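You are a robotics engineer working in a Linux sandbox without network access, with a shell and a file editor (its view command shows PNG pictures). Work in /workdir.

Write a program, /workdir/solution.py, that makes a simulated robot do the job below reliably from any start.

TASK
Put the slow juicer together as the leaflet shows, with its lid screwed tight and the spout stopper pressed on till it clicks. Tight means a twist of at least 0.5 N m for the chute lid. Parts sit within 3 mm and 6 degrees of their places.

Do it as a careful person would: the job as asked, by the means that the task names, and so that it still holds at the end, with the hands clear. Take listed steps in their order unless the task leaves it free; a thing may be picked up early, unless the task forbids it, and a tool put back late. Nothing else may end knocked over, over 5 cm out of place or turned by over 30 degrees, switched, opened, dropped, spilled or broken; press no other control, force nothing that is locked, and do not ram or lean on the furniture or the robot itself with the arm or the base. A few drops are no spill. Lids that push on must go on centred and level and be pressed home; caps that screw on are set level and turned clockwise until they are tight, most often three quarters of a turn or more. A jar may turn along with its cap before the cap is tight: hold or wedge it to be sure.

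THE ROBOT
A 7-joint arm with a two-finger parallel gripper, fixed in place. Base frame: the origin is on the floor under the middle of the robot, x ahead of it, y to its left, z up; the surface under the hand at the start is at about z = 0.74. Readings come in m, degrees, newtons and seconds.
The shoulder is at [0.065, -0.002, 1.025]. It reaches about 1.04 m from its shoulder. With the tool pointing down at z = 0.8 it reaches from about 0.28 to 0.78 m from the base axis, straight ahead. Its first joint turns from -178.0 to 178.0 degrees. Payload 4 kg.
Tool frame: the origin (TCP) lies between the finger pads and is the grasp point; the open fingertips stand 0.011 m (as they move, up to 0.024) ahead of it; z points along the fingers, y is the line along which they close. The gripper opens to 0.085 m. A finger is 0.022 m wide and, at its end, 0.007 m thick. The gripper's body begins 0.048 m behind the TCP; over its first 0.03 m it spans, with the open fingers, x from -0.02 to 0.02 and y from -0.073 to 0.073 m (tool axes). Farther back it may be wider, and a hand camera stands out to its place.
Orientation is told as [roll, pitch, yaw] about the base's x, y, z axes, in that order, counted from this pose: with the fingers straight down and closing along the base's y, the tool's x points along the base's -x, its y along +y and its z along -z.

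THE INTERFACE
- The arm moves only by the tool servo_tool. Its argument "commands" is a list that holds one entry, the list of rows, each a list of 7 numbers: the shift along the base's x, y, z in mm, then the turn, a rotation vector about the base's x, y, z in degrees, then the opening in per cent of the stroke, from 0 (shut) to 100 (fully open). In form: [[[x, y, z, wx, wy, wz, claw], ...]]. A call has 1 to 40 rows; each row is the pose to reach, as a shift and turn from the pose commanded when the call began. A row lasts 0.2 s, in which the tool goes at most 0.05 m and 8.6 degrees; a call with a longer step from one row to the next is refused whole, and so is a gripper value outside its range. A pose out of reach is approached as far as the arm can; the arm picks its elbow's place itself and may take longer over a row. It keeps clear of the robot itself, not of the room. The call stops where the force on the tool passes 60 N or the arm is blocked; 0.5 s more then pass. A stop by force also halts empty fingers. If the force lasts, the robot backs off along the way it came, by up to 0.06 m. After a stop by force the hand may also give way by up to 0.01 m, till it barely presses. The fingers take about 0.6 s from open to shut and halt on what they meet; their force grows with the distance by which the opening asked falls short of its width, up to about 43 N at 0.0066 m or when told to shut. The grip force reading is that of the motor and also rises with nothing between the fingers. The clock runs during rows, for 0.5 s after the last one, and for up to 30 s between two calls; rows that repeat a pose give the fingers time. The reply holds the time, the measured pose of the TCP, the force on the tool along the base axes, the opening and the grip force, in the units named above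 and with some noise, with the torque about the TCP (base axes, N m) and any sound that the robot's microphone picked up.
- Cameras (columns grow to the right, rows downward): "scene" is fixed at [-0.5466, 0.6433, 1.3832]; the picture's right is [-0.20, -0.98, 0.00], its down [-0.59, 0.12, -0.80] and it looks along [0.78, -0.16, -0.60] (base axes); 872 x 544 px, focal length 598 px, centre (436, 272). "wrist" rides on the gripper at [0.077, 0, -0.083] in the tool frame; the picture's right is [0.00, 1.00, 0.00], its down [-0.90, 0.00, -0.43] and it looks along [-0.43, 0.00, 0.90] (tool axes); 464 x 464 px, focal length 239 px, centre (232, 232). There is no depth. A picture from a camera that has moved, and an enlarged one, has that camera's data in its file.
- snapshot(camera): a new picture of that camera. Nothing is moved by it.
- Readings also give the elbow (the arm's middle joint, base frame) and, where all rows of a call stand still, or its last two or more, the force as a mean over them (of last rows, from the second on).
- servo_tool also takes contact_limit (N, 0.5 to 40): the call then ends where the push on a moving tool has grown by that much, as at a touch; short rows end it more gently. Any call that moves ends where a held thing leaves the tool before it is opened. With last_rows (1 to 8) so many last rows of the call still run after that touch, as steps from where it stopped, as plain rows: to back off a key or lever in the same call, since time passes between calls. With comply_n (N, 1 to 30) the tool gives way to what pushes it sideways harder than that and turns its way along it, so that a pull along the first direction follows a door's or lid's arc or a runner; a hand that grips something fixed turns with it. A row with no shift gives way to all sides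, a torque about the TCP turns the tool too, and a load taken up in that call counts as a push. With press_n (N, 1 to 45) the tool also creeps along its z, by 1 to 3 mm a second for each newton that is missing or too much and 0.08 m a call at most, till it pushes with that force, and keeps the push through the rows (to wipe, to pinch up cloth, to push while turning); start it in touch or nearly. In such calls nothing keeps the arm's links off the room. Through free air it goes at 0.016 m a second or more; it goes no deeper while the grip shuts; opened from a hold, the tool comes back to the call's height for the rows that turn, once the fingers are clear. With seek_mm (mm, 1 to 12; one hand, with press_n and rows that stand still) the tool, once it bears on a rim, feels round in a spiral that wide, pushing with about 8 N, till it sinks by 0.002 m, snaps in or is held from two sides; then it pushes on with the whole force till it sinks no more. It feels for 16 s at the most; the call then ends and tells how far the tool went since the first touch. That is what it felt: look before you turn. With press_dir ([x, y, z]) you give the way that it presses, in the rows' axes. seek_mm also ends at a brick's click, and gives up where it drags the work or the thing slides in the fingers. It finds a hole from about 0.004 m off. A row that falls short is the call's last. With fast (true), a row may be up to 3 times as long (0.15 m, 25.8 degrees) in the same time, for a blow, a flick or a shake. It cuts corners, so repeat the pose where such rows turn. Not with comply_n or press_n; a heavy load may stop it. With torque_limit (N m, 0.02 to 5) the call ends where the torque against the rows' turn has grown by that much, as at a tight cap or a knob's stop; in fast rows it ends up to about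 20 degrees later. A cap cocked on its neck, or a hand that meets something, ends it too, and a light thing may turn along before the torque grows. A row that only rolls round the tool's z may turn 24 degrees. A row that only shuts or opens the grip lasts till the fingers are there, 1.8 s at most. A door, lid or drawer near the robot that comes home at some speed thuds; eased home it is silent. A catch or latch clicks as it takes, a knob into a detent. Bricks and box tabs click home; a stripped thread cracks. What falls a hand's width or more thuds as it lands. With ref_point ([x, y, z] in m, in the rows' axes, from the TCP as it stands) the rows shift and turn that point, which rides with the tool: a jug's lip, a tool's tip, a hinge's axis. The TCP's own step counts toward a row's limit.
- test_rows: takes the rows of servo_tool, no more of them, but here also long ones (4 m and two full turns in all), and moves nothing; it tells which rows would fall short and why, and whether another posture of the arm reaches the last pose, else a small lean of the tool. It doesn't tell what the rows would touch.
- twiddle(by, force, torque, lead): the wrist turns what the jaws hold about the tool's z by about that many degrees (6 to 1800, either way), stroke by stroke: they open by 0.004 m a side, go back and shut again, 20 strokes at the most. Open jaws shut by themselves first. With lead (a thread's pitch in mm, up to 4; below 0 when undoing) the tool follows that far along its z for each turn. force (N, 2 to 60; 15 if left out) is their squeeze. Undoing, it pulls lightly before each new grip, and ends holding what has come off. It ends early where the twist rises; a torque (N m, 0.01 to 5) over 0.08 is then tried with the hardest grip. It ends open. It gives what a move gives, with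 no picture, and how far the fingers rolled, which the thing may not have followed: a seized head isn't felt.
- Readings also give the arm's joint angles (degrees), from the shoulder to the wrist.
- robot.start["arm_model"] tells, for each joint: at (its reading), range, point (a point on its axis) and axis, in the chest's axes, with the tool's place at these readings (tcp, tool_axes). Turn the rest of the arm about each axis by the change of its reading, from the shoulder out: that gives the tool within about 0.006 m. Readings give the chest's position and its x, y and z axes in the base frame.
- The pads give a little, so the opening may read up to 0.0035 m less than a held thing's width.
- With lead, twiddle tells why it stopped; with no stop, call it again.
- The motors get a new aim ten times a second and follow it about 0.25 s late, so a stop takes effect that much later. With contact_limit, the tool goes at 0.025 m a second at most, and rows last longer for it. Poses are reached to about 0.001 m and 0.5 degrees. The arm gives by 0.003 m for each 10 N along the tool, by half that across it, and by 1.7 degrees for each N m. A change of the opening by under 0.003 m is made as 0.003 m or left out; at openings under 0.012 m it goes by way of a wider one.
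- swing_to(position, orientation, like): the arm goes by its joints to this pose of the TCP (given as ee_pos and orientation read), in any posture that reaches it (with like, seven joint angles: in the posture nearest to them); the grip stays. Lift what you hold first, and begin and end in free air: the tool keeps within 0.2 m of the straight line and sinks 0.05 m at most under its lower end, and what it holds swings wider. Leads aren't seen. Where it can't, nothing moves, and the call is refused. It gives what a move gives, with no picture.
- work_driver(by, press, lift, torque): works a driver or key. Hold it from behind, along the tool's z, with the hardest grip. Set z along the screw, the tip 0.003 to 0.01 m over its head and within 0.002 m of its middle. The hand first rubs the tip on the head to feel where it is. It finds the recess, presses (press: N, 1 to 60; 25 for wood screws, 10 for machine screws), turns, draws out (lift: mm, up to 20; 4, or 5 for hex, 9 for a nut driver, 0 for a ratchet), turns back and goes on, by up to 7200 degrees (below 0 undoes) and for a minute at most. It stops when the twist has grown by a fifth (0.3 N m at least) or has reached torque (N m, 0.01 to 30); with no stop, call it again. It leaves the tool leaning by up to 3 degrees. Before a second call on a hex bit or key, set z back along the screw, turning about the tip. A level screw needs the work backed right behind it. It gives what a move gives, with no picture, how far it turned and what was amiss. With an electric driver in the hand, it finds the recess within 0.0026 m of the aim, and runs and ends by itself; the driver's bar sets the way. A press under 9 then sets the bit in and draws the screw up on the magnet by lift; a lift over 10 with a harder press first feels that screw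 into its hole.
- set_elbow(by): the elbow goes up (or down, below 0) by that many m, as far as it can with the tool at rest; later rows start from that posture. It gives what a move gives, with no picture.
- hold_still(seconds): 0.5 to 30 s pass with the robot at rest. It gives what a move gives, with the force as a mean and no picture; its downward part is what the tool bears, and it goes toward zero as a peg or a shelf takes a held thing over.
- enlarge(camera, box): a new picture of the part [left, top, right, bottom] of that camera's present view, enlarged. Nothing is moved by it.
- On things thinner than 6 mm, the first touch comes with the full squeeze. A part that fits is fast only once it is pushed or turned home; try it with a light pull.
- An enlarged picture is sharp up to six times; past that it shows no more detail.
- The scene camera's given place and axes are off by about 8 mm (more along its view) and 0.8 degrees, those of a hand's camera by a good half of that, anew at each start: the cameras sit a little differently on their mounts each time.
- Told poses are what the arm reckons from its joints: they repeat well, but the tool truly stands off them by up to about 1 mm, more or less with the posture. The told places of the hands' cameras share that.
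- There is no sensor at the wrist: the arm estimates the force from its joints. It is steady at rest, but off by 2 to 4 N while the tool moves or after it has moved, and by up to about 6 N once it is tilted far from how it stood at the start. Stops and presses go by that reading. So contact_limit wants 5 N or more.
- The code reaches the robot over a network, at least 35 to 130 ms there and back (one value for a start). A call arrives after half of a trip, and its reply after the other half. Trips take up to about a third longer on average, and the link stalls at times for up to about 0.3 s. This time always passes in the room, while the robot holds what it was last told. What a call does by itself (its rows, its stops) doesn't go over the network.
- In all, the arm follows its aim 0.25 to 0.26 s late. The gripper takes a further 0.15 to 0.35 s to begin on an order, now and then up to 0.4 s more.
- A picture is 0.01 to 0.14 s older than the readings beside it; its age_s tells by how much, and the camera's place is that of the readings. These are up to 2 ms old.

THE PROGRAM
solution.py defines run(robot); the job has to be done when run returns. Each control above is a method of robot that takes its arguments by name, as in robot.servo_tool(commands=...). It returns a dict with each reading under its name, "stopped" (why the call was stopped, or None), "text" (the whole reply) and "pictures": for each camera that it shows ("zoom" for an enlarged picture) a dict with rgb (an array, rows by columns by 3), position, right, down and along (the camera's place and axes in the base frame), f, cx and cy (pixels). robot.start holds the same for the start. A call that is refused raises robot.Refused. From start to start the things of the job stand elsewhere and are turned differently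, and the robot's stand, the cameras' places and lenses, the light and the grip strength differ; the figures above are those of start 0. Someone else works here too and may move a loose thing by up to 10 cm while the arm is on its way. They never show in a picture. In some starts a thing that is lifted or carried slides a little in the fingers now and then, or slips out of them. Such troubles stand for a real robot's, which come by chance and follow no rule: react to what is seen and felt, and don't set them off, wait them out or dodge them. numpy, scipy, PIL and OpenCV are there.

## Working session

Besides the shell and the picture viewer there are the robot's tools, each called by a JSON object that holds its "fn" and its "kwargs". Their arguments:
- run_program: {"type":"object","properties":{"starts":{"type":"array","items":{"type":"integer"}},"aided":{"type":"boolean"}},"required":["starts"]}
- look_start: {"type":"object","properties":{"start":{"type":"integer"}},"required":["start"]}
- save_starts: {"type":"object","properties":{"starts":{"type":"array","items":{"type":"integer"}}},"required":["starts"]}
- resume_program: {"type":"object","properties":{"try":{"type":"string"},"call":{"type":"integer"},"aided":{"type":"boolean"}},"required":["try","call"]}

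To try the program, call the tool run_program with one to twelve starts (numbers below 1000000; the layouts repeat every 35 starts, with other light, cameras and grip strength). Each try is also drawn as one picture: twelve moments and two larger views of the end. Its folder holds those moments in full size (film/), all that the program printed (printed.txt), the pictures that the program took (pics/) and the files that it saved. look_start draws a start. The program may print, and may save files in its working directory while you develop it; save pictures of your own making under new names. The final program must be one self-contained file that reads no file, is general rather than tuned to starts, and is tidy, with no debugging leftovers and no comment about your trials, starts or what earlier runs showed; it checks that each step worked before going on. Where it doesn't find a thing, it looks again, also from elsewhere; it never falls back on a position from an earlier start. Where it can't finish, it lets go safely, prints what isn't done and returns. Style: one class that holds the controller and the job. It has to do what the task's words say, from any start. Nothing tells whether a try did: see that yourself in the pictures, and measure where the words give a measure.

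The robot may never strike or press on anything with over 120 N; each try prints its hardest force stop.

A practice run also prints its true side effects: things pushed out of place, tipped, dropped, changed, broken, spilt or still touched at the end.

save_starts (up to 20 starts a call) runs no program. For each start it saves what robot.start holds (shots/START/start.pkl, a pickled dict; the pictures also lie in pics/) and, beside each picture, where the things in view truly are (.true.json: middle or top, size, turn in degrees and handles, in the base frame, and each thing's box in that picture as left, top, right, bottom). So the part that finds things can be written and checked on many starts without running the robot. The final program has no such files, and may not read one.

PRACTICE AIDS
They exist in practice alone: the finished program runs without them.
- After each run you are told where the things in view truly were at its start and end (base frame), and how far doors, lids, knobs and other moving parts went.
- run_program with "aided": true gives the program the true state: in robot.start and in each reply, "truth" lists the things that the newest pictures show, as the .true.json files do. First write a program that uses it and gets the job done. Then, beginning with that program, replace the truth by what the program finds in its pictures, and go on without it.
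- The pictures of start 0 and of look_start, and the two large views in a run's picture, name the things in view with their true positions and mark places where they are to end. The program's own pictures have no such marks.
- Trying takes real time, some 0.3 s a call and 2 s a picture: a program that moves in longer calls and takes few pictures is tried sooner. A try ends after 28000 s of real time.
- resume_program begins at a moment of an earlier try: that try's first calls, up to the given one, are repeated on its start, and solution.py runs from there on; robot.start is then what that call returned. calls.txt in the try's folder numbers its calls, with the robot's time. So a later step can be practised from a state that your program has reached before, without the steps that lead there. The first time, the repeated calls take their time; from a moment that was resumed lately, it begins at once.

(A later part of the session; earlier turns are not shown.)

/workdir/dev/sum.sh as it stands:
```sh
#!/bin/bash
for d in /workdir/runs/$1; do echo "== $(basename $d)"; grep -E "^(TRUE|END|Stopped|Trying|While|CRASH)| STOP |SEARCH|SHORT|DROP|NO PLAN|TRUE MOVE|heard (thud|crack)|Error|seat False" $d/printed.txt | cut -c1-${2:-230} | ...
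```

{"fn": "run_program", "kwargs": {"starts": [140,141,142,143,144,145,146,147,148,149,150,151], "aided": true}}

```text
start 140: the program ran to its end; ended at 603 s after 370 calls; force stops 0; side effects: none; picture: runs/037_start140/film.png
truly, at the start (base frame, m): juicer base middle [0.235, 0.514, 0.817], turned 27.0 degrees; juice cup middle [-0.053, 0.732, 0.786], turned -44.0 degrees; pulp cup middle [-0.122, 0.664, 0.786], turned -44.0 degrees; foam sieve middle [-0.009, 0.545, 0.756], turned -44.0 degrees; juicer bowl middle [0.075, 0.751, 0.781], turned -44.0 degrees; shaft seal middle [-0.068, 0.602, 0.75], turned -44.0 degrees; wiper cage middle [0.523, 0.226, 0.773], turned -61.0 degrees; strainer basket middle [0.403, 0.319, 0.777], turned -61.0 degrees; pressing auger middle [0.375, 0.218, 0.774], turned -61.0 degrees; feed hopper middle [0.053, 0.618, 0.764], turned -44.0 degrees; fruit pusher middle [0.432, 0.153, 0.792], turned -61.0 degrees; spout stopper middle [-0.033, 0.649, 0.753], turned -44.0 degrees; chute lid middle [0.526, 0.375, 0.784], turned -61.0 degrees
truly, at the end (base frame, m): juicer base middle [0.235, 0.514, 0.817], turned 27.0 degrees; juice cup middle [0.139, 0.468, 0.792], turned -78.0 degrees; pulp cup middle [0.331, 0.564, 0.792], turned -87.0 degrees; foam sieve middle [0.139, 0.469, 0.831], turned -75.0 degrees; juicer bowl middle [0.237, 0.51, 0.893], turned 25.0 degrees; wiper cage middle [0.236, 0.516, 0.889], turned -4.0 degrees; strainer basket middle [0.236, 0.516, 0.893], turned 14.0 degrees; pressing auger middle [0.235, 0.516, 0.902], turned -24.0 degrees; feed hopper middle [0.235, 0.516, 1.006], turned -57.0 degrees; fruit pusher middle [0.236, 0.517, 0.994], turned -3.0 degrees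; spout stopper middle [0.156, 0.479, 0.898], turned -108.0 degrees; chute lid middle [0.235, 0.517, 0.96], turned -173.0 degrees

start 141: the program ran to its end; ended at 625 s after 387 calls; force stops 0; side effects: none; picture: runs/037_start141/film.png
truly, at the start (base frame, m): juicer base middle [0.406, 0.508, 0.817], turned 36.0 degrees; juice cup middle [0.103, 0.703, 0.786], turned -42.0 degrees; pulp cup middle [0.036, 0.633, 0.786], turned -42.0 degrees; foam sieve middle [0.154, 0.518, 0.756], turned -42.0 degrees; juicer bowl middle [0.231, 0.727, 0.781], turned -42.0 degrees; shaft seal middle [0.093, 0.573, 0.75], turned -42.0 degrees; wiper cage middle [0.69, 0.181, 0.773], turned -44.0 degrees; strainer basket middle [0.548, 0.235, 0.777], turned -44.0 degrees; pressing auger middle [0.551, 0.131, 0.774], turned -44.0 degrees; feed hopper middle [0.213, 0.594, 0.764], turned -42.0 degrees; fruit pusher middle [0.625, 0.085, 0.792], turned -44.0 degrees; spout stopper middle [0.126, 0.621, 0.753], turned -42.0 degrees; chute lid middle [0.65, 0.324, 0.784], turned -44.0 degrees
truly, at the end (base frame, m): juicer base middle [0.406, 0.508, 0.817], turned 36.0 degrees; juice cup middle [0.317, 0.448, 0.792], turned -67.0 degrees; pulp cup middle [0.493, 0.572, 0.792], turned -77.0 degrees; foam sieve middle [0.318, 0.448, 0.831], turned -77.0 degrees; juicer bowl middle [0.408, 0.504, 0.893], turned 34.0 degrees; wiper cage middle [0.404, 0.512, 0.889], turned -28.0 degrees; strainer basket middle [0.405, 0.511, 0.893], turned 0.0 degrees; pressing auger middle [0.405, 0.51, 0.902], turned 4.0 degrees; feed hopper middle [0.404, 0.511, 1.006], turned -67.0 degrees; fruit pusher middle [0.405, 0.511, 0.994], turned -1.0 degrees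; spout stopper middle [0.332, 0.461, 0.898], turned -97.0 degrees; chute lid middle [0.405, 0.511, 0.96], turned -163.0 degrees

start 142: the program ran to its end; ended at 568 s after 357 calls; force stops 0; side effects: none; picture: runs/037_start142/film.png
truly, at the start (base frame, m): juicer base middle [0.401, 0.494, 0.817], turned -48.0 degrees; juice cup middle [0.041, 0.715, 0.786], turned -36.0 degrees; pulp cup middle [-0.018, 0.638, 0.786], turned -36.0 degrees; foam sieve middle [0.111, 0.536, 0.756], turned -36.0 degrees; juicer bowl middle [0.166, 0.752, 0.781], turned -36.0 degrees; shaft seal middle [0.045, 0.585, 0.75], turned -36.0 degrees; wiper cage middle [0.645, 0.183, 0.773], turned -37.0 degrees; strainer basket middle [0.497, 0.219, 0.777], turned -37.0 degrees; pressing auger middle [0.513, 0.116, 0.774], turned -37.0 degrees; feed hopper middle [0.162, 0.618, 0.764], turned -36.0 degrees; fruit pusher middle [0.592, 0.079, 0.792], turned -37.0 degrees; spout stopper middle [0.073, 0.636, 0.753], turned -36.0 degrees; chute lid middle [0.588, 0.32, 0.784], turned -37.0 degrees
truly, at the end (base frame, m): juicer base middle [0.401, 0.494, 0.817], turned -48.0 degrees; juice cup middle [0.331, 0.577, 0.792], turned -17.0 degrees; foam sieve middle [0.331, 0.576, 0.831], turned -24.0 degrees; juicer bowl middle [0.398, 0.492, 0.893], turned -50.0 degrees; wiper cage middle [0.402, 0.496, 0.889], turned -7.0 degrees; strainer basket middle [0.402, 0.497, 0.893], turned 24.0 degrees; pressing auger middle [0.403, 0.496, 0.902], turned 5.0 degrees; feed hopper middle [0.404, 0.495, 1.006], turned -56.0 degrees; fruit pusher middle [0.404, 0.495, 0.994], turned 11.0 degrees; spout stopper middle [0.347, 0.562, 0.898], turned -46.0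 degrees; chute lid middle [0.404, 0.495, 0.96], turned -153.0 degrees; juicer leaflet middle [0.635, 0.725, 0.873], turned -57.0 degrees

start 143: the program ran to its end; ended at 600 s after 375 calls; force stops 0; side effects: none; picture: runs/037_start143/film.png
truly, at the start (base frame, m): juicer base middle [0.334, 0.519, 0.817], turned -151.0 degrees; juice cup middle [0.018, 0.749, 0.786], turned -51.0 degrees; pulp cup middle [-0.059, 0.69, 0.786], turned -51.0 degrees; foam sieve middle [0.039, 0.559, 0.756], turned -51.0 degrees; juicer bowl middle [0.147, 0.753, 0.781], turned -51.0 degrees; shaft seal middle [-0.013, 0.623, 0.75], turned -51.0 degrees; wiper cage middle [0.602, 0.227, 0.773], turned -53.0 degrees; strainer basket middle [0.47, 0.303, 0.777], turned -53.0 degrees; pressing auger middle [0.457, 0.199, 0.774], turned -53.0 degrees; feed hopper middle [0.109, 0.624, 0.764], turned -51.0 degrees; fruit pusher middle [0.522, 0.142, 0.792], turned -53.0 degrees; spout stopper middle [0.028, 0.665, 0.753], turned -51.0 degrees; chute lid middle [0.586, 0.374, 0.784], turned -53.0 degrees; juicer tray middle [0.548, 0.274, 0.748], turned -53.0 degrees
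truly, at the end (base frame, m): juicer base middle [0.334, 0.519, 0.817], turned -151.0 degrees; juice cup middle [0.43, 0.571, 0.792], turned -130.0 degrees; pulp cup middle [0.241, 0.465, 0.792], turned -92.0 degrees; foam sieve middle [0.429, 0.573, 0.831], turned -95.0 degrees; juicer bowl middle [0.332, 0.523, 0.893], turned -153.0 degrees; wiper cage middle [0.335, 0.516, 0.889], turned -16.0 degrees; strainer basket middle [0.335, 0.517, 0.893], turned -45.0 degrees; pressing auger middle [0.336, 0.517, 0.902], turned -24.0 degrees; feed hopper middle [0.334, 0.516, 1.006], turned -72.0 degrees; fruit pusher middle [0.334, 0.517, 0.994], turned -14.0 degrees; spout stopper middle [0.412, 0.557, 0.898], turned -113.0 degrees; chute lid middle [0.334, 0.516, 0.96], turned -166.0 degrees

start 144: the program ran to its end; ended at 596 s after 375 calls; force stops 0; side effects: none; picture: runs/037_start144/film.png
truly, at the start (base frame, m): juicer base middle [0.382, 0.454, 0.817], turned 21.0 degrees; juice cup middle [0.073, 0.753, 0.786], turned -41.0 degrees; pulp cup middle [0.007, 0.682, 0.786], turned -41.0 degrees; foam sieve middle [0.126, 0.569, 0.756], turned -41.0 degrees; juicer bowl middle [0.2, 0.779, 0.781], turned -41.0 degrees; shaft seal middle [0.064, 0.623, 0.75], turned -41.0 degrees; wiper cage middle [0.666, 0.226, 0.773], turned -52.0 degrees; strainer basket middle [0.532, 0.299, 0.777], turned -52.0 degrees; pressing auger middle [0.522, 0.195, 0.774], turned -52.0 degrees; feed hopper middle [0.184, 0.646, 0.764], turned -41.0 degrees; fruit pusher middle [0.589, 0.139, 0.792], turned -52.0 degrees; spout stopper middle [0.097, 0.672, 0.753], turned -41.0 degrees; chute lid middle [0.646, 0.373, 0.784], turned -52.0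 degrees
truly, at the end (base frame, m): juicer base middle [0.382, 0.454, 0.817], turned 21.0 degrees; juice cup middle [0.281, 0.416, 0.792], turned -81.0 degrees; pulp cup middle [0.483, 0.494, 0.792], turned -91.0 degrees; foam sieve middle [0.281, 0.416, 0.831], turned -81.0 degrees; juicer bowl middle [0.384, 0.449, 0.893], turned 20.0 degrees; wiper cage middle [0.382, 0.457, 0.889], turned 8.0 degrees; strainer basket middle [0.383, 0.457, 0.893], turned 1.0 degrees; pressing auger middle [0.382, 0.456, 0.902], turned -11.0 degrees; feed hopper middle [0.383, 0.455, 1.006], turned -60.0 degrees; fruit pusher middle [0.383, 0.456, 0.994], turned -5.0 degrees; spout stopper middle [0.3, 0.426, 0.898], turned -112.0 degrees; chute lid middle [0.383, 0.456, 0.96], turned -169.0 degrees

start 145: the program ran to its end; ended at 576 s after 363 calls; force stops 0; side effects: none; picture: runs/037_start145/film.png
truly, at the start (base frame, m): juicer base middle [0.37, 0.408, 0.817], turned -113.0 degrees; juice cup middle [0.096, 0.689, 0.786], turned -46.0 degrees; pulp cup middle [0.025, 0.623, 0.786], turned -46.0 degrees; foam sieve middle [0.133, 0.5, 0.756], turned -46.0 degrees; juicer bowl middle [0.225, 0.703, 0.781], turned -46.0 degrees; shaft seal middle [0.077, 0.56, 0.75], turned -46.0 degrees; wiper cage middle [0.652, 0.155, 0.773], turned -57.0 degrees; strainer basket middle [0.525, 0.239, 0.777], turned -57.0 degrees; pressing auger middle [0.505, 0.136, 0.774], turned -57.0 degrees; feed hopper middle [0.198, 0.572, 0.764], turned -46.0 degrees; fruit pusher middle [0.566, 0.075, 0.792], turned -57.0 degrees; spout stopper middle [0.113, 0.605, 0.753], turned -46.0 degrees; chute lid middle [0.644, 0.303, 0.784], turned -57.0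 degrees
truly, at the end (base frame, m): juicer base middle [0.37, 0.407, 0.817], turned -113.0 degrees; juice cup middle [0.414, 0.507, 0.792], turned -80.0 degrees; pulp cup middle [0.329, 0.307, 0.792], turned -90.0 degrees; foam sieve middle [0.413, 0.507, 0.831], turned -71.0 degrees; juicer bowl middle [0.365, 0.409, 0.893], turned -115.0 degrees; wiper cage middle [0.372, 0.406, 0.889], turned -36.0 degrees; strainer basket middle [0.373, 0.407, 0.893], turned -70.0 degrees; pressing auger middle [0.371, 0.406, 0.902], turned -20.0 degrees; feed hopper middle [0.371, 0.405, 1.006], turned -70.0 degrees; fruit pusher middle [0.371, 0.406, 0.994], turned -10.0 degrees; spout stopper middle [0.408, 0.485, 0.898], turned -99.0 degrees; chute lid middle [0.371, 0.405, 0.96], turned -174.0 degrees

start 146: the program ran to its end; ended at 562 s after 363 calls; force stops 0; side effects: none; picture: runs/037_start146/film.png
truly, at the start (base frame, m): juicer base middle [0.449, -0.013, 0.817], turned 176.0 degrees; juice cup middle [0.456, 0.429, 0.786], turned -97.0 degrees; pulp cup middle [0.36, 0.443, 0.786], turned -97.0 degrees; foam sieve middle [0.334, 0.282, 0.756], turned -97.0 degrees; juicer bowl middle [0.549, 0.338, 0.781], turned -97.0 degrees; shaft seal middle [0.344, 0.363, 0.75], turned -97.0 degrees; wiper cage middle [0.463, -0.353, 0.773], turned -101.0 degrees; strainer basket middle [0.431, -0.204, 0.777], turned -101.0 degrees; pressing auger middle [0.345, -0.263, 0.774], turned -101.0 degrees; feed hopper middle [0.43, 0.276, 0.764], turned -97.0 degrees; fruit pusher middle [0.347, -0.35, 0.792], turned -101.0 degrees; spout stopper middle [0.403, 0.364, 0.753], turned -97.0 degrees; chute lid middle [0.561, -0.241,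 0.784], turned -101.0 degrees; juicer tray middle [0.462, -0.281, 0.748], turned -101.0 degrees
truly, at the end (base frame, m): juicer base middle [0.449, -0.013, 0.817], turned 176.0 degrees; juice cup middle [0.558, -0.022, 0.792], turned -140.0 degrees; pulp cup middle [0.342, -0.007, 0.792], turned -162.0 degrees; foam sieve middle [0.559, -0.022, 0.831], turned -130.0 degrees; juicer bowl middle [0.451, -0.007, 0.893], turned 175.0 degrees; wiper cage middle [0.449, -0.015, 0.889], turned -74.0 degrees; strainer basket middle [0.449, -0.015, 0.893], turned -104.0 degrees; pressing auger middle [0.449, -0.015, 0.902], turned -55.0 degrees; feed hopper middle [0.449, -0.013, 1.006], turned -121.0 degrees; fruit pusher middle [0.449, -0.013, 0.994], turned -76.0 degrees; spout stopper middle [0.536, -0.022, 0.898], turned -159.0 degrees; chute lid middle [0.449, -0.014, 0.96], turned 131.0 degrees

start 147: the program ran to its end; ended at 583 s after 358 calls; force stops 0; side effects: none; picture: runs/037_start147/film.png
truly, at the start (base frame, m): juicer base middle [0.294, 0.55, 0.817], turned -126.0 degrees; juice cup middle [0.019, 0.761, 0.786], turned -46.0 degrees; pulp cup middle [-0.052, 0.696, 0.786], turned -46.0 degrees; foam sieve middle [0.057, 0.573, 0.756], turned -46.0 degrees; juicer bowl middle [0.148, 0.776, 0.781], turned -46.0 degrees; shaft seal middle [0.0, 0.632, 0.75], turned -46.0 degrees; wiper cage middle [0.582, 0.215, 0.773], turned -64.0 degrees; strainer basket middle [0.467, 0.315, 0.777], turned -64.0 degrees; pressing auger middle [0.434, 0.216, 0.774], turned -64.0 degrees; feed hopper middle [0.121, 0.644, 0.764], turned -46.0 degrees; fruit pusher middle [0.487, 0.147, 0.792], turned -64.0 degrees; spout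 stopper middle [0.036, 0.678, 0.753], turned -46.0 degrees; chute lid middle [0.593, 0.363, 0.784], turned -64.0 degrees; juicer tray middle [0.538, 0.272, 0.748], turned -64.0 degrees
truly, at the end (base frame, m): juicer base middle [0.294, 0.55, 0.817], turned -126.0 degrees; juice cup middle [0.359, 0.636, 0.792], turned -73.0 degrees; pulp cup middle [0.231, 0.461, 0.792], turned -82.0 degrees; foam sieve middle [0.36, 0.636, 0.831], turned -75.0 degrees; juicer bowl middle [0.29, 0.553, 0.893], turned -128.0 degrees; wiper cage middle [0.294, 0.548, 0.889], turned -31.0 degrees; strainer basket middle [0.295, 0.55, 0.893], turned -74.0 degrees; pressing auger middle [0.296, 0.549, 0.902], turned -20.0 degrees; feed hopper middle [0.294, 0.547, 1.006], turned -62.0 degrees; fruit pusher middle [0.294, 0.548, 0.994], turned -20.0 degrees; spout stopper middle [0.348, 0.617, 0.898], turned -103.0 degrees; chute lid middle [0.294, 0.548, 0.96], turned -171.0 degrees; juicer leaflet middle [0.551, 0.737, 0.873], turned -50.0 degrees

start 148: the program ran to its end; ended at 568 s after 357 calls; force stops 0; side effects: none; picture: runs/037_start148/film.png
truly, at the start (base frame, m): juicer base middle [0.276, 0.465, 0.817], turned 49.0 degrees; juice cup middle [-0.06, 0.752, 0.786], turned -40.0 degrees; pulp cup middle [-0.124, 0.678, 0.786], turned -40.0 degrees; foam sieve middle [-0.001, 0.569, 0.756], turned -40.0 degrees; juicer bowl middle [0.066, 0.781, 0.781], turned -40.0 degrees; shaft seal middle [-0.064, 0.621, 0.75], turned -40.0 degrees; wiper cage middle [0.56, 0.186, 0.773], turned -40.0 degrees; strainer basket middle [0.414, 0.231, 0.777], turned -40.0 degrees; pressing auger middle [0.424, 0.127, 0.774], turned -40.0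 degrees; feed hopper middle [0.055, 0.647, 0.764], turned -40.0 degrees; fruit pusher middle [0.5, 0.086, 0.792], turned -40.0 degrees; spout stopper middle [-0.033, 0.671, 0.753], turned -40.0 degrees; chute lid middle [0.511, 0.326, 0.784], turned -40.0 degrees
truly, at the end (base frame, m): juicer base middle [0.277, 0.465, 0.817], turned 49.0 degrees; juice cup middle [0.203, 0.386, 0.792], turned -71.0 degrees; pulp cup middle [0.345, 0.549, 0.792], turned -81.0 degrees; foam sieve middle [0.202, 0.386, 0.831], turned -74.0 degrees; juicer bowl middle [0.279, 0.463, 0.893], turned 47.0 degrees; wiper cage middle [0.276, 0.467, 0.889], turned -2.0 degrees; strainer basket middle [0.276, 0.467, 0.893], turned 26.0 degrees; pressing auger middle [0.275, 0.467, 0.902], turned 8.0 degrees; feed hopper middle [0.274, 0.468, 1.006], turned -61.0 degrees; fruit pusher middle [0.275, 0.469, 0.994], turned 10.0 degrees; spout stopper middle [0.215, 0.404, 0.898], turned -91.0 degrees; chute lid middle [0.275, 0.468, 0.96], turned -156.0 degrees

start 149: the program ran to its end; ended at 717 s after 456 calls; force stops 0; side effects: none; picture: runs/037_start149/film.png
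truly, at the start (base frame, m): juicer base middle [0.354, 0.54, 0.817], turned -116.0 degrees; juice cup middle [0.013, 0.798, 0.786], turned -37.0 degrees; pulp cup middle [-0.047, 0.722, 0.786], turned -37.0 degrees; foam sieve middle [0.081, 0.619, 0.756], turned -37.0 degrees; juicer bowl middle [0.137, 0.834, 0.781], turned -37.0 degrees; shaft seal middle [0.015, 0.668, 0.75], turned -37.0 degrees; wiper cage middle [0.593, 0.272, 0.773], turned -46.0 degrees; strainer basket middle [0.453, 0.332, 0.777], turned -46.0 degrees; pressing auger middle [0.452, 0.227, 0.774], turned -46.0 degrees; feed hopper middle [0.133, 0.7, 0.764], turned -37.0 degrees; fruit pusher middle [0.524, 0.178, 0.792], turned -46.0 degrees; spout stopper middle [0.043, 0.719, 0.753], turned -37.0 degrees; chute lid middle [0.559, 0.416, 0.784], turned -46.0 degrees
truly, at the end (base frame, m): juicer base middle [0.354, 0.54, 0.817], turned -116.0 degrees; juice cup middle [0.404, 0.637, 0.792], turned -54.0 degrees; pulp cup middle [0.309, 0.442, 0.792], turned -81.0 degrees; foam sieve middle [0.404, 0.637, 0.831], turned -43.0 degrees; juicer bowl middle [0.35, 0.542, 0.893], turned -118.0 degrees; wiper cage middle [0.356, 0.538, 0.889], turned -42.0 degrees; strainer basket middle [0.356, 0.54, 0.893], turned -66.0 degrees; pressing auger middle [0.356, 0.539, 0.902], turned -13.0 degrees; feed hopper middle [0.356, 0.537, 1.006], turned -53.0 degrees; fruit pusher middle [0.356, 0.538, 0.994], turned -13.0 degrees; spout stopper middle [0.397, 0.616, 0.898], turned -87.0 degrees; chute lid middle [0.356, 0.538, 0.96], turned -165.0 degrees

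start 150: the program ran to its end; ended at 588 s after 366 calls; force stops 0; side effects: none; picture: runs/037_start150/film.png
truly, at the start (base frame, m): juicer base middle [0.415, 0.373, 0.817], turned -139.0 degrees; juice cup middle [0.103, 0.674, 0.786], turned -47.0 degrees; pulp cup middle [0.031, 0.61, 0.786], turned -47.0 degrees; foam sieve middle [0.138, 0.486, 0.756], turned -47.0 degrees; juicer bowl middle [0.232, 0.687, 0.781], turned -47.0 degrees; shaft seal middle [0.082, 0.546, 0.75], turned -47.0 degrees; wiper cage middle [0.667, 0.133, 0.773], turned -55.0 degrees; strainer basket middle [0.538, 0.215, 0.777], turned -55.0 degrees; pressing auger middle [0.52, 0.111, 0.774], turned -55.0 degrees; feed hopper middle [0.204, 0.556, 0.764], turned -47.0 degrees; fruit pusher middle [0.583, 0.052, 0.792], turned -55.0 degrees; spout stopper middle [0.119, 0.591, 0.753], turned -47.0 degrees; chute lid middle [0.656, 0.281, 0.784], turned -55.0 degrees; juicer tray middle [0.615, 0.182, 0.748], turned -55.0 degrees
truly, at the end (base frame, m): juicer base middle [0.415, 0.373, 0.817], turned -139.0 degrees; juice cup middle [0.497, 0.443, 0.792], turned -87.0 degrees; pulp cup middle [0.334, 0.3, 0.792], turned -96.0 degrees; foam sieve middle [0.497, 0.443, 0.831], turned -89.0 degrees; juicer bowl middle [0.411, 0.377, 0.893], turned -140.0 degrees; wiper cage middle [0.416, 0.371, 0.889], turned -24.0 degrees; strainer basket middle [0.416, 0.372, 0.893], turned -63.0 degrees; pressing auger middle [0.415, 0.371, 0.902], turned -21.0 degrees; feed hopper middle [0.414, 0.371, 1.006], turned -76.0 degrees; fruit pusher middle [0.414, 0.371, 0.994], turned -14.0 degrees; spout stopper middle [0.482, 0.427, 0.898], turned -107.0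 degrees; chute lid middle [0.414, 0.371, 0.96], turned -173.0 degrees

start 151: the program ran to its end; ended at 584 s after 370 calls; force stops 0; side effects: none; picture: runs/037_start151/film.png
truly, at the start (base frame, m): juicer base middle [0.277, 0.535, 0.817], turned -177.0 degrees; juice cup middle [-0.011, 0.795, 0.786], turned -45.0 degrees; pulp cup middle [-0.081, 0.728, 0.786], turned -45.0 degrees; foam sieve middle [0.031, 0.608, 0.756], turned -45.0 degrees; juicer bowl middle [0.118, 0.813, 0.781], turned -45.0 degrees; shaft seal middle [-0.027, 0.666, 0.75], turned -45.0 degrees; wiper cage middle [0.571, 0.272, 0.773], turned -43.0 degrees; strainer basket middle [0.428, 0.324, 0.777], turned -43.0 degrees; pressing auger middle [0.433, 0.219, 0.774], turned -43.0 degrees; feed hopper middle [0.094, 0.681, 0.764], turned -45.0 degrees; fruit pusher middle [0.508, 0.174, 0.792], turned -43.0 degrees; spout stopper middle [0.008, 0.713, 0.753], turned -45.0 degrees; chute lid middle [0.529, 0.414, 0.784], turned -43.0 degrees; juicer tray middle [0.51, 0.309, 0.748], turned -43.0 degrees
truly, at the end (base frame, m): juicer base middle [0.277, 0.535, 0.817], turned -177.0 degrees; juice cup middle [0.385, 0.539, 0.792], turned -122.0 degrees; pulp cup middle [0.17, 0.527, 0.792], turned -103.0 degrees; foam sieve middle [0.386, 0.539, 0.831], turned -101.0 degrees; juicer bowl middle [0.277, 0.54, 0.893], turned -179.0 degrees; wiper cage middle [0.277, 0.534, 0.889], turned -21.0 degrees; strainer basket middle [0.278, 0.534, 0.893], turned -33.0 degrees; pressing auger middle [0.277, 0.533, 0.902], turned -10.0 degrees; feed hopper middle [0.276, 0.533, 1.006], turned -61.0 degrees; fruit pusher middle [0.276, 0.533, 0.994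], turned 7.0 degrees; spout stopper middle [0.364, 0.535, 0.898], turned -143.0 degrees; chute lid middle [0.276, 0.533, 0.96], turned -162.0 degrees
```

```bash
cd /workdir; dev/sum.sh '037_*' 260 14
```

```text
== 037_start140
Trying again: the pulp cup has moved.
  SEARCH pulp cup [-122.2  663.7  744.5] 95.0
TRUE cup 1.7/0/0 cup 1.1/0/0 siev 1.0/0/0 bowl 0.6/0/0 stop 1.7/0/0 seal 0.9/0/0 cage 2.0/0/0 bask 1.9/0/0 auge 0.9/0/0 lid 1.2/0/0 hopp 1.0/0/0 push 1.4/0/1 | OK
END 601.0 162 117
== 037_start141
   heard thud 415.2
   STOP stopped in row 5: the held thing left the tool; the commanded pose is now the measured one 415.2 [551.6 130.9 984.5] [17.2, 29.7, 4.0, 78.1, -2.0, 72.1, 7.1]
Trying again: the auger slipped.
   TRUE MOVE spout stopper [ 1. -5.  1.] 0 3.0
   TRUE MOVE spout stopper [-2.  6. -1.] 0 -3.0
TRUE cup 1.9/0/0 cup 1.4/0/0 siev 1.0/0/0 bowl 0.8/0/0 stop 1.0/0/0 seal 0.4/0/0 cage 2.2/0/0 bask 1.4/0/0 auge 0.4/0/0 lid 1.5/0/0 hopp 1.0/0/0 push 1.0/-1/1 | OK
END 623.1 166 129
== 037_start142
TRUE cup 1.6/0/0 cup 1.8/0/0 siev 1.0/0/0 bowl 1.5/0/0 stop 1.9/0/0 seal 0.8/0/0 cage 1.5/0/0 bask 1.7/0/0 auge 0.8/0/0 lid 1.6/0/0 hopp 0.0/0/0 push 0.0/0/0 | OK
END 565.7 155 105
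== 037_start143
Trying again: the juice cup has moved.
TRUE cup 1.5/0/0 cup 0.5/0/0 siev 2.2/0/0 bowl 0.5/0/0 stop 1.6/0/0 seal 0.7/0/0 cage 0.8/0/0 bask 0.3/0/0 auge 1.1/0/0 lid 1.4/0/0 hopp 0.0/0/0 push 1.0/0/1 | OK
END 598.4 162 121
== 037_start144
Trying again: the bowl has moved.
TRUE cup 1.3/0/0 cup 1.1/0/0 siev 0.0/0/0 bowl 0.4/0/0 stop 1.2/0/0 seal 0.7/0/0 cage 1.5/0/0 bask 2.1/0/0 auge 0.7/0/0 lid 1.5/0/0 hopp 1.0/0/0 push 1.0/0/1 | OK
END 594.3 165 125
== 037_start145
TRUE cup 1.4/0/0 cup 0.7/0/0 siev 1.0/0/0 bowl 0.5/0/0 stop 1.0/0/0 seal 0.8/0/0 cage 0.7/0/0 bask 1.4/0/0 auge 0.9/0/0 lid 1.1/0/0 hopp 0.0/0/0 push 1.0/0/1 | OK
END 574.3 157 106
== 037_start146
TRUE cup 1.5/0/0 cup 1.0/0/0 siev 1.0/0/0 bowl 1.8/0/0 stop 2.1/0/0 seal 1.1/0/0 cage 1.7/0/0 bask 0.1/0/0 auge 0.1/0/0 lid 1.4/0/0 hopp 1.0/0/0 push 0.0/0/0 | OK
END 560.6 155 105
== 037_start147
TRUE cup 0.2/0/0 cup 1.2/0/0 siev 1.0/0/0 bowl 0.2/0/0 stop 2.0/0/0 seal 0.6/0/0 cage 1.7/0/0 bask 1.3/0/0 auge 0.4/0/0 lid 1.7/0/0 hopp 1.0/0/0 push 1.0/0/0 | OK
END 581.2 155 108
== 037_start148
TRUE cup 2.0/0/0 cup 1.8/0/0 siev 1.0/0/0 bowl 2.2/0/0 stop 1.3/0/0 seal 0.8/0/0 cage 2.3/0/0 bask 0.9/0/0 auge 0.8/0/0 lid 1.1/0/0 hopp 1.0/0/0 push 1.4/-1/1 | OK
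END 566.3 157 106
== 037_start149
Trying again: the juice cup has moved.
   STOP stopped in row 1: the arm was blocked (hand on something outside); the commanded pose is now the measured one 288.5 [394.2 613.1 917.3] [64.1, 54.5, 9.6, 44.0, -9.4, 73.8, -43.7]
Trying again: stopped in row 1: the arm was blocked (hand on something outside); the commanded pose is now the measured one.
   STOP stopped in row 1: the arm was blocked; the commanded pose is now the measured one 321.8 [395.4 612.  919.8] [63.7, 52.7, 8.3, 47.5, -8.5, 70.3, -44.3]
Trying again: stopped in row 1: the arm was blocked; the commanded pose is now the measured one.
   STOP stopped in row 1: the arm was blocked; the commanded pose is now the measured one 354.6 [395.6 612.5 919.2] [63.2, 53.2, 6.5, 46.3, -6.5, 71.3, -45.4]
Trying again: stopped in row 1: the arm was blocked; the commanded pose is now the measured one.
TRUE cup 1.2/0/0 cup 0.5/0/0 siev 0.0/0/0 bowl 0.6/0/0 stop 0.6/0/0 seal 0.9/0/0 cage 0.7/0/0 bask 0.9/0/0 auge 0.2/0/0 lid 0.7/0/0 hopp 1.0/0/0 push 1.0/-1/1 | OK
END 715.0 166 127
== 037_start150
TRUE cup 1.1/0/0 cup 1.0/0/0 siev 0.0/0/0 bowl 0.8/0/0 stop 1.5/0/0 seal 0.6/0/0 cage 0.8/0/0 bask 0.6/0/0 auge 1.4/0/0 lid 1.6/0/0 hopp 0.0/0/0 push 0.0/0/1 | OK
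END 585.7 158 106
== 037_start151
Trying again: the pulp cup has moved.
   TRUE MOVE spout stopper [ 0. -5.  0.] 0 -2.0
TRUE cup 0.3/0/0 cup 0.8/0/0 siev 1.0/0/0 bowl 0.0/0/0 stop 1.2/0/0 seal 1.0/0/0 cage 1.0/0/0 bask 1.3/0/0 auge 0.1/0/0 lid 1.1/0/0 hopp 0.0/0/0 push 0.0/0/0 | OK
END 581.5 161 115
```

```bash
cd /workdir; sed -n '/^SPOUT STOPPER/,/^SHAFT SEAL/p' runs/037_start149/printed.txt | cut -c1-170; tail -5 runs/037_start149/printed.txt | cut -c1-600 | grep -v '^\s*$'; grep -B6 -A3 "TRUE MOVE" runs/037_start151/printed.txt | cut -c1-170
```

```text
SPOUT STOPPER 230.1
  plan spout stopper cost 2.5 z13 lean 10 tool 10/10 roll 40/1 seat True tilt 0 0.1s
    #42 c138 pick spout stopper q0.83 s1.0 e[ 0.4 -0.4 -0.7] t0/0
    #43 c141 pick spout stopper q0.81 s1.0 e[ 0.3 -0.4 -0.2] t0/0
    #44 c144 pick spout stopper q0.81 s1.0 e[ 0.6 -0.7 -0.6] t0/0
    #45 c149 measure_load spout stopper q0.74 s0.5 e[-0.3 -0.8 -0.6] t1/0
    #46 c151 measure_load spout stopper q0.72 s0.5 e[ 0.1 -0.5 -0.6] t0/1
  lowered spout stopper 1.0 F[-0.6  0.3  1.1]
    #47 c159 inspect spout stopper q0.83 s1.0 e[ 0.2  0.  -0.1] t1/0
  seated spout stopper True [-0.4 -0.2  0.9] t0.6 {'proud': 4.5, 'tilt': 12}
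     click [-86.9   1.4  38.6] F [-2.4 -1.2  1.6] [0, 3, 0]
     click [-86.7   1.7  38.5] F [-5.3 -3.   4.4] [0, 4, 0]
     click [-86.8   1.7  38.4] F [-4.5 -3.8  6.9] [0, 4, 0]
     click [-86.7   1.8  38.4] F [-5.4 -4.3  8.5] [0, 4, 0]
     click [-86.8   1.9  38.2] F [-7.6 -5.4 10.2] [0, 4, 0]
     click [-86.9   1.9  38.1] F [-6.3 -5.7 13.1] [0, 4, 0]
     click [-86.7   2.   37.8] F [-7.5 -7.  15. ] [0, 5, 0]
     click [-86.6   2.1  37.7] F [-9.8 -8.  16.3] [0, 5, 0]
     click [-86.5   2.2  37.6] F [-9.7 -7.3 18.5] [0, 5, 0]
     click [-86.5   2.3  37.5] F [-10.3  -8.3  20.3] [0, 5, 0]
     click [-86.6   2.3  37.5] F [-11.5  -9.2  22.3] [0, 5, 0]
     click [-86.6   2.3  37.5] F [-10.3  -9.4  25.7] [0, 5, 0]
     click [-86.6   2.4  37.5] F [-16.6  -9.9  26.9] [0, 5, 0]
     click [-86.6   2.7  37.6] F [-15.1 -10.5  29.4] [0, 5, 0]
     click [-86.6   3.2  37.6] F [-13.4 -11.3  31.9] [0, 5, 0]
     click [-86.6   3.8  37.7] F [-16.8 -12.1  34.8] [1, 5, 1]
   STOP stopped in row 1: the arm was blocked (hand on something outside); the commanded pose is now the measured one 288.5 [394.2 613.1 917.3] [64.1, 54.5, 9.6, 44.0, -9
Trying again: stopped in row 1: the arm was blocked (hand on something outside); the commanded pose is now the measured one.
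    #48 c185 inspect spout stopper q0.82 s1.0 e[-0.5 -0.5  0. ] t0/0
  seated spout stopper True [0.9 3.  1. ] t0.5 {'proud': 4.5, 'tilt': 12}
     click [-87.4   2.9  42.3] F [-3.7 -2.2  3.7] [0, 2, 0]
     click [-87.4   3.   42.1] F [-3.3 -3.   6.1] [0, 2, 0]
     click [-87.4   3.   42. ] F [-4.4 -3.4  7.8] [0, 2, 0]
     click [-87.4   3.   41.9] F [-5.2 -3.7  9.7] [0, 2, 0]
     click [-87.4   3.1  41.7] F [-5.8 -4.7 12.6] [0, 3, 0]
     click [-87.4   3.1  41.7] F [-6.8 -5.  14.2] [0, 4, 0]
     click [-87.3   3.3  41.7] F [-7.2 -5.9 16.1] [0, 4, 0]
     click [-87.3   3.3  41.7] F [-8.2 -6.2 17.7] [0, 4, 0]
     click [-87.2   3.3  41.6] F [-9.4 -6.4 19.2] [0, 5, 0]
     click [-87.3   3.5  41.4] F [-8.2 -7.  21.8] [0, 5, 0]
     click [-86.8   3.2  40.4] F [-9.8 -8.5 22.6] [0, 5, 0]
     click [-86.8   3.3  40.4] F [-11.2  -8.6  24.4] [0, 6, 0]
     click [-86.9   3.3  40.3] F [-10.1  -8.6  27.7] [0, 6, 0]
     click [-86.8   3.4  40.3] F [-14.3  -9.6  28.5] [0, 6, 0]
     click [-86.8   3.4  40. ] F [-13.5  -9.8  30.3] [0, 6, 0]
     click [-87.    3.5  39.9] F [-11.7 -10.7  33.1] [0, 7, 0]
   STOP stopped in row 1: the arm was blocked; the commanded pose is now the measured one 321.8 [395.4 612.  919.8] [63.7, 52.7, 8.3, 47.5, -8.5, 70.3, -44.3]
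Trying again: stopped in row 1: the arm was blocked; the commanded pose is now the measured one.
    #49 c211 inspect spout stopper q0.84 s1.0 e[-0.3 -0.5  0.2] t0/0
  seated spout stopper True [0.8 3.2 1.2] t0.4 {'proud': 4.5, 'tilt': 12}
     click [-87.5   2.9  40.6] F [-4.7 -0.8  2.6] [0, 5, 0]
     click [-87.6   3.   40.5] F [-3.9 -1.8  4.8] [0, 5, 0]
     click [-87.7   3.2  40.2] F [-3.  -2.7  6.9] [0, 5, 0]
     click [-87.6   3.2  40.1] F [-4.9 -3.8  9. ] [0, 5, 0]
     click [-87.5   3.3  40. ] F [-6.4 -4.  10.8] [0, 5, 0]
     click [-87.5   3.3  39.8] F [-6.1 -4.  13.2] [0, 6, 0]
     click [-87.5   3.5  39.8] F [-7.4 -5.2 14.2] [0, 6, 0]
     click [-87.5   3.4  39.7] F [-6.8 -5.3 16.5] [0, 6, 0]
     click [-87.4   3.5  39.6] F [-9.8 -6.5 17.7] [0, 6, 0]
     click [-87.4   3.4  39.3] F [-9.1 -6.5 20. ] [0, 6, 0]
     click [-87.3   3.7  39. ] F [-8.4 -7.3 21.9] [0, 6, 0]
     click [-87.3   3.7  39. ] F [-11.9  -7.6  24.2] [0, 6, 0]
     click [-87.3   3.7  38.9] F [-10.9  -7.6  26.3] [0, 6, 0]
     click [-87.3   3.8  38.9] F [-12.   -8.8  29.3] [0, 6, 0]
     click [-87.4   3.8  38.9] F [-12.9  -9.8  31. ] [0, 7, 0]
   STOP stopped in row 1: the arm was blocked; the commanded pose is now the measured one 354.6 [395.6 612.5 919.2] [63.2, 53.2, 6.5, 46.3, -6.5, 71.3, -45.4]
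Trying again: stopped in row 1: the arm was blocked; the commanded pose is now the measured one.
    #50 c236 inspect spout stopper q0.77 s1.0 e[ 0.1 -0.1  0.2] t0/0
  seated spout stopper True [0.7 2.4 1.2] t0.4 {'proud': 4.5, 'tilt': 12}
     click [-87.3   3.   40.4] F [-2.7 -2.4  5.9] [0, 2, 0]
     click [-87.1   3.1  40.3] F [-4.6 -2.7  8.2] [0, 3, 0]
     click [-87.2   3.2  40.2] F [-4.  -3.5 10.1] [0, 3, 0]
     click [-87.2   3.2  40.1] F [-5.9 -4.8 11.8] [0, 3, 0]
     click [-87.2   3.3  40. ] F [-5.  -4.9 14.2] [0, 3, 0]
     click [-87.    3.3  40. ] F [-8.5 -5.5 15.8] [0, 3, 0]
     click [-87.    3.3  39.9] F [-7.6 -6.2 18.2] [0, 4, 0]
     click [-87.1   3.4  39.9] F [-9.1 -7.6 19.5] [0, 4, 0]
     click [-87.1   3.5  39.8] F [-8.2 -7.6 21.9] [0, 4, 0]
     click [-86.9   3.3  39.6] F [-11.5  -7.9  22.4] [0, 4, 0]
     click [-86.9   3.4  39.4] F [-10.  -8.  25.] [0, 5, 0]
   heard snap 382.7
     click [-87.2   3.3  38.8] F [-10.7  -9.   27.3] [0, 5, 0]
     click [-87.6   3.   38.9] F [-3.5 -2.2  3.7] [0, 3, 0]
    #51 c258 inspect spout stopper q0.84 s1.0 e[-0.2 -0.6 -0.7] t0/0
  seated spout stopper True [ 0.8  3.2 -0.7] t0.4 
SHAFT SEAL 393.4
END 715.0 166 127
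    #80 c300 measure_load chute lid q0.48 s0.8 e[ 1.3  0.3 -0.1] t0/0
    #81 c302 measure_load chute lid q0.47 s0.8 e[ 0.5 -0.3  0.1] t0/0
  lowered chute lid 4.6 F[-1.3  0.5  4.3]
    #82 c310 inspect chute lid q0.58 s1.0 e[ 1.2  0.2 -0.6] t0/0
  seated chute lid True [-0.1 -0.1  4.4] t0.1 {'proud': 8, 'tilt': 12}
     screw_lid z247.9 roll -21 F[-0.3  3.4  2.4] T0.12 [0, 0, 0]
   TRUE MOVE spout stopper [ 0. -5.  0.] 0 -2.0
     screw_lid z247.7 roll -23 F[-0.5  0.9  0.9] T0.73 [0, 0, 0]
     screw_lid z247.6 roll -27 F[0.4 0.1 0.5] T0.88 [0, 0, 0]
    #83 c322 inspect chute lid q0.56 s1.0 e[ 0.8 -0.4 -0.3] t0/0
```

```bash
cd /workdir; cat dev/click.sh; dev/click.sh '03[0-7]_*' 2>&1 | cut -c1-200 | head -70; grep -n "blocked" runs/037_start149/calls.txt | head; sed -n 176,182p runs/037_start149/calls.txt | cut -c1-400
```

```text
#!/bin/bash
for d in /workdir/runs/$1; do echo "== $(basename $d)"; awk '/  click /{a[n++]=$0;next} /snap/{s=" SNAP";next} /TRUE MOVE/{next} {if(n){print n, a[n-2] s; n=0; s=""}}' $d/printed.txt | head -4; done
== 030_start0
11      click [-84.1   6.   51.6] F [-7.3 -9.6 29.2] [1, 4, 0] SNAP
16      click [-84.9  17.6  53.1] F [-14.2 -19.3  52.2] [4, 5, 4]
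== 030_start10
8      click [-84.7   4.7  51.5] F [-2.4 -2.4  9.9] [1, 3, 0] SNAP
== 030_start11
12      click [-84.8   4.6  52. ] F [-5.9 -7.3 20.6] [0, 3, 0] SNAP
== 030_start12
11      click [-83.6   8.7  49. ] F [-7.9 -5.  18.6] [2, 4, 0] SNAP
== 030_start13
8      click [-83.1   6.4  51.5] F [-5.2 -9.3 15.4] [0, 4, 0] SNAP
== 030_start14
7      click [-85.2   4.4  51.4] F [-5.  -3.6 17.1] [1, 2, 0] SNAP
== 030_start15
9      click [-85.6   6.8  46.2] F [-3.9 -2.8 10.3] [9, 2, 0]
8      click [-85.1   6.5  51.2] F [-3.7 -5.6 14.7] [0, 3, 0] SNAP
== 030_start17
8      click [-85.8   2.   51.9] F [-5.4 -5.9 17.8] [0, 1, 0] SNAP
== 030_start18
8      click [-84.9   6.1  51.5] F [-3.3 -4.2 10.2] [1, 2, 0] SNAP
== 030_start3
13      click [-88.   13.2  41.6] F [-5.5 -1.1  8.9] [20, 18, 0] SNAP
== 030_start7
11      click [-86.    6.2  51. ] F [-5.1 -7.2 18.8] [1, 4, 0] SNAP
== 030_start8
8      click [-85.2   3.9  50.4] F [-7.5 -5.8 16.6] [2, 2, 0] SNAP
== 031_start0
8      click [-87.4  13.   40.8] F [-12.1 -12.3  29.9] [4, 1, 4] SNAP
== 031_start13
7      click [-85.9   7.7  41.1] F [ -7.1 -13.1  20. ] [2, 1, 2] SNAP
== 031_start15
6      click [-86.    9.8  40.4] F [ -6.5 -10.1  15.7] [2, 2, 2] SNAP
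== 031_start16
6      click [-86.8   3.9  40.8] F [-7.2 -9.6 13. ] [0, 2, 0] SNAP
== 031_start17
7      click [-88.6   9.5  41.8] F [-10.8 -10.6  20.5] [3, 1, 3] SNAP
== 031_start19
== 031_start2
== 031_start3
11      click [-86.1  12.9  39. ] F [-12.1 -11.9  22.7] [4, 3, 4] SNAP
== 032_start36
== 032_start40
== 032_start42
== 032_start44
== 032_start45
== 032_start49
== 032_start51
== 032_start53
== 033_start35
6      click [-88.3   2.   38.2] F [-10.2  -9.3  20.1] [0, 0, 0] SNAP
== 033_start37
10      click [-87.1   3.6  39.3] F [-11.8 -10.4  23.9] [1, 1, 0] SNAP
== 033_start38
== 033_start39
8      click [-86.6   3.7  39.2] F [-13.6  -8.7  27. ] [0, 0, 0] SNAP
== 033_start41
== 033_start43
8      click [-87.1   4.5  39.1] F [-14.4 -10.8  29.8] [1, 1, 0] SNAP
== 033_start46
6      click [-86.8   3.3  39.4] F [-6.8 -3.7 11.4] [0, 1, 0] SNAP
== 033_start47
== 033_start48
10      click [-87.1   5.   38.2] F [-11.9 -10.3  29.4] [1, 0, 0] SNAP
== 033_start50
9      click [-87.5   3.7  39.6] F [-9.7 -9.  23.8] [1, 1, 0] SNAP
== 033_start52
10      click [-86.6   3.2  39. ] F [-13.2 -14.9  31. ] [0, 0, 0] SNAP
== 033_start54
8      click [-87.2   4.8  39.8] F [-8.  -7.9 19.4] [1, 2, 0] SNAP
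== 036_start124
176 285.6 s servo_tool
177 286.4 s servo_tool
178 287.2 s servo_tool
179 288.5 s servo_tool
180 290.1 s servo_tool
181 291.0 s servo_tool
182 292.6 s servo_tool
```

```bash
cd /workdir; dev/click.sh '037_*' 2>&1 | cut -c1-200; for s in 140 148 147; do grep -A22 "plan spout" runs/037_start$s/printed.txt | grep -E "plan|click|lowered|seated|snap" | cut -c1-150; done; for d in runs/037_*; do grep -h "plan spout" $d/printed.txt; done
```

```text
== 037_start140
8      click [-87.7   1.1  38.1] F [-13.  -10.1  27. ] [0, 0, 0] SNAP
== 037_start141
12      click [-87.2   2.3  39.5] F [-18.6 -12.5  39.9] [0, 0, 0] SNAP
== 037_start142
8      click [-88.3   1.9  39.8] F [-8.6 -6.6 17.4] [0, 1, 0] SNAP
== 037_start143
14      click [-85.7   4.1  39.5] F [-13.1 -13.5  29.4] [0, 3, 0] SNAP
== 037_start144
7      click [-86.8   1.5  39.9] F [-11.9  -8.5  22.2] [0, 0, 0] SNAP
== 037_start145
8      click [-87.2   3.1  39. ] F [-8.7 -7.8 17. ] [1, 1, 0] SNAP
== 037_start146
9      click [-87.2   4.1  38.7] F [-11.5  -8.6  21.7] [3, 1, 0] SNAP
== 037_start147
8      click [-86.8   3.7  39.6] F [-9.1 -7.2 15.1] [0, 3, 0] SNAP
== 037_start148
5      click [-86.    2.5  39.2] F [-9.9 -8.1 15.6] [0, 0, 0] SNAP
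== 037_start149
16      click [-86.6   3.2  37.6] F [-13.4 -11.3  31.9] [0, 5, 0]
16      click [-86.8   3.4  40. ] F [-13.5  -9.8  30.3] [0, 6, 0]
15      click [-87.3   3.8  38.9] F [-12.   -8.8  29.3] [0, 6, 0]
13      click [-87.2   3.3  38.8] F [-10.7  -9.   27.3] [0, 5, 0] SNAP
== 037_start150
12      click [-87.7   4.2  38.8] F [-12.5 -10.2  25.4] [0, 2, 0] SNAP
== 037_start151
10      click [-87.1   3.7  39.5] F [ -8.3 -10.4  21.2] [1, 2, 0] SNAP
  plan spout stopper cost 0.0 z13 lean 0 tool 0/0 roll 11/-33 seat True tilt 0 0.0s
  lowered spout stopper 1.0 F[ 0.3 -0.7  1. ]
  seated spout stopper True [-0.3 -0.  -0.5] t0.2 {'proud': 4.5, 'tilt': 12}
     click [-87.8   1.   39.5] F [-0.8 -1.3  3.5] [0, 0, 0]
     click [-87.6   1.   39.4] F [-4.3 -4.8  9.8] [0, 0, 0]
     click [-87.6   1.   39.3] F [-6.2 -6.5 13.9] [0, 0, 0]
     click [-87.5   1.   39.2] F [-6.8 -7.3 17.4] [0, 0, 0]
     click [-87.5   1.1  39.2] F [-8.7 -8.8 21.2] [0, 0, 0]
     click [-87.5   1.1  39.1] F [-9.2 -9.7 24.8] [0, 0, 0]
   heard snap 270.9
     click [-87.7   1.1  38.1] F [-13.  -10.1  27. ] [0, 0, 0]
     click [-87.7   0.7  38.1] F [-0.1  1.8  1.6] [0, 0, 0]
  seated spout stopper True [ 0.4  0.3 -1.1] t0.2 
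  plan shaft seal cost 0.9 z8.8 lean 0 tool 0/0 roll -0/-3 seat True tilt 0 0.1s
  plan spout stopper cost 0.0 z13 lean 0 tool 0/0 roll 19/-2 seat True tilt 0 0.1s
  lowered spout stopper 0.6 F[ 0.3 -1.2  1.8]
  seated spout stopper True [0.1 0.5 0.9] t0.2 {'proud': 4.5, 'tilt': 12}
     click [-85.3   2.3  40.9] F [-2.3 -2.   3.7] [0, 0, 0]
     click [-85.5   2.7  40.5] F [-6.3 -4.4  8.2] [0, 0, 0]
     click [-85.6   2.5  40.3] F [-7.4 -4.1 12.4] [0, 0, 0]
   heard snap 238.3
     click [-86.    2.5  39.2] F [-9.9 -8.1 15.6] [0, 0, 0]
     click [-86.8   1.   39.8] F [ 0.4 -0.5 -0.8] [0, 0, 0]
  seated spout stopper True [ 1.1  1.1 -0.6] t0.2 
  plan shaft seal cost 0.9 z8.8 lean 0 tool 0/0 roll -5/0 seat True tilt 0 0.1s
  plan spout stopper cost 1.3 z13 lean 5 tool 5/5 roll 27/-4 seat True tilt 0 0.1s
  lowered spout stopper 0.7 F[ 0.1 -0.5  0.2]
  seated spout stopper True [-0.  -0.5  0.6] t0.4 {'proud': 4.5, 'tilt': 12}
     click [-86.6   0.8  41. ] F [ 0.1 -1.1  2.7] [0, 2, 0]
     click [-85.9   2.4  41. ] F [-4.  -0.7  4.5] [0, 2, 0]
     click [-86.    2.7  40.9] F [-3.5 -1.7  6.6] [0, 2, 0]
     click [-86.    3.2  40.6] F [-4.5 -2.8  8.8] [0, 2, 0]
     click [-86.2   3.7  40.4] F [-6.3 -4.8 10.8] [0, 3, 0]
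     click [-86.4   3.9  40.2] F [-5.4 -4.7 13. ] [0, 3, 0]
   heard snap 245.4
     click [-86.8   3.7  39.6] F [-9.1 -7.2 15.1] [0, 3, 0]
     click [-86.9   1.2  39.6] F [0.3 2.5 2.1] [0, 1, 0]
  seated spout stopper True [ 0.8  0.9 -0.3] t0.4 
  plan shaft seal cost 0.9 z8.8 lean 0 tool 0/0 roll -1/21 seat True tilt 0 0.1s
  plan spout stopper cost 0.0 z13 lean 0 tool 0/0 roll 11/-33 seat True tilt 0 0.0s
  plan spout stopper cost 0.0 z13 lean 0 tool 0/0 roll 27/-3 seat True tilt 0 0.0s
  plan spout stopper cost 0.1 z13 lean 0 tool 0/0 roll 31/48 seat True tilt 0 0.0s
  plan spout stopper cost 0.3 z13 lean 0 tool 0/0 roll 11/-15 seat True tilt 0 0.0s
  plan spout stopper cost 0.0 z13 lean 0 tool 0/0 roll 24/-19 seat True tilt 0 0.0s
  plan spout stopper cost 0.0 z13 lean 0 tool 0/0 roll 20/-2 seat True tilt 0 0.0s
  plan spout stopper cost 0.0 z13 lean 0 tool 0/0 roll 9/4 seat True tilt 0 0.1s
  plan spout stopper cost 1.3 z13 lean 5 tool 5/5 roll 27/-4 seat True tilt 0 0.1s
  plan spout stopper cost 0.0 z13 lean 0 tool 0/0 roll 19/-2 seat True tilt 0 0.1s
  plan spout stopper cost 2.5 z13 lean 10 tool 10/10 roll 40/1 seat True tilt 0 0.1s
  plan spout stopper cost 0.0 z13 lean 0 tool 0/0 roll 24/4 seat True tilt 0 0.1s
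  plan spout stopper cost 1.5 z13 lean 5 tool 5/5 roll 19/-46 seat True tilt 0 0.1s
```

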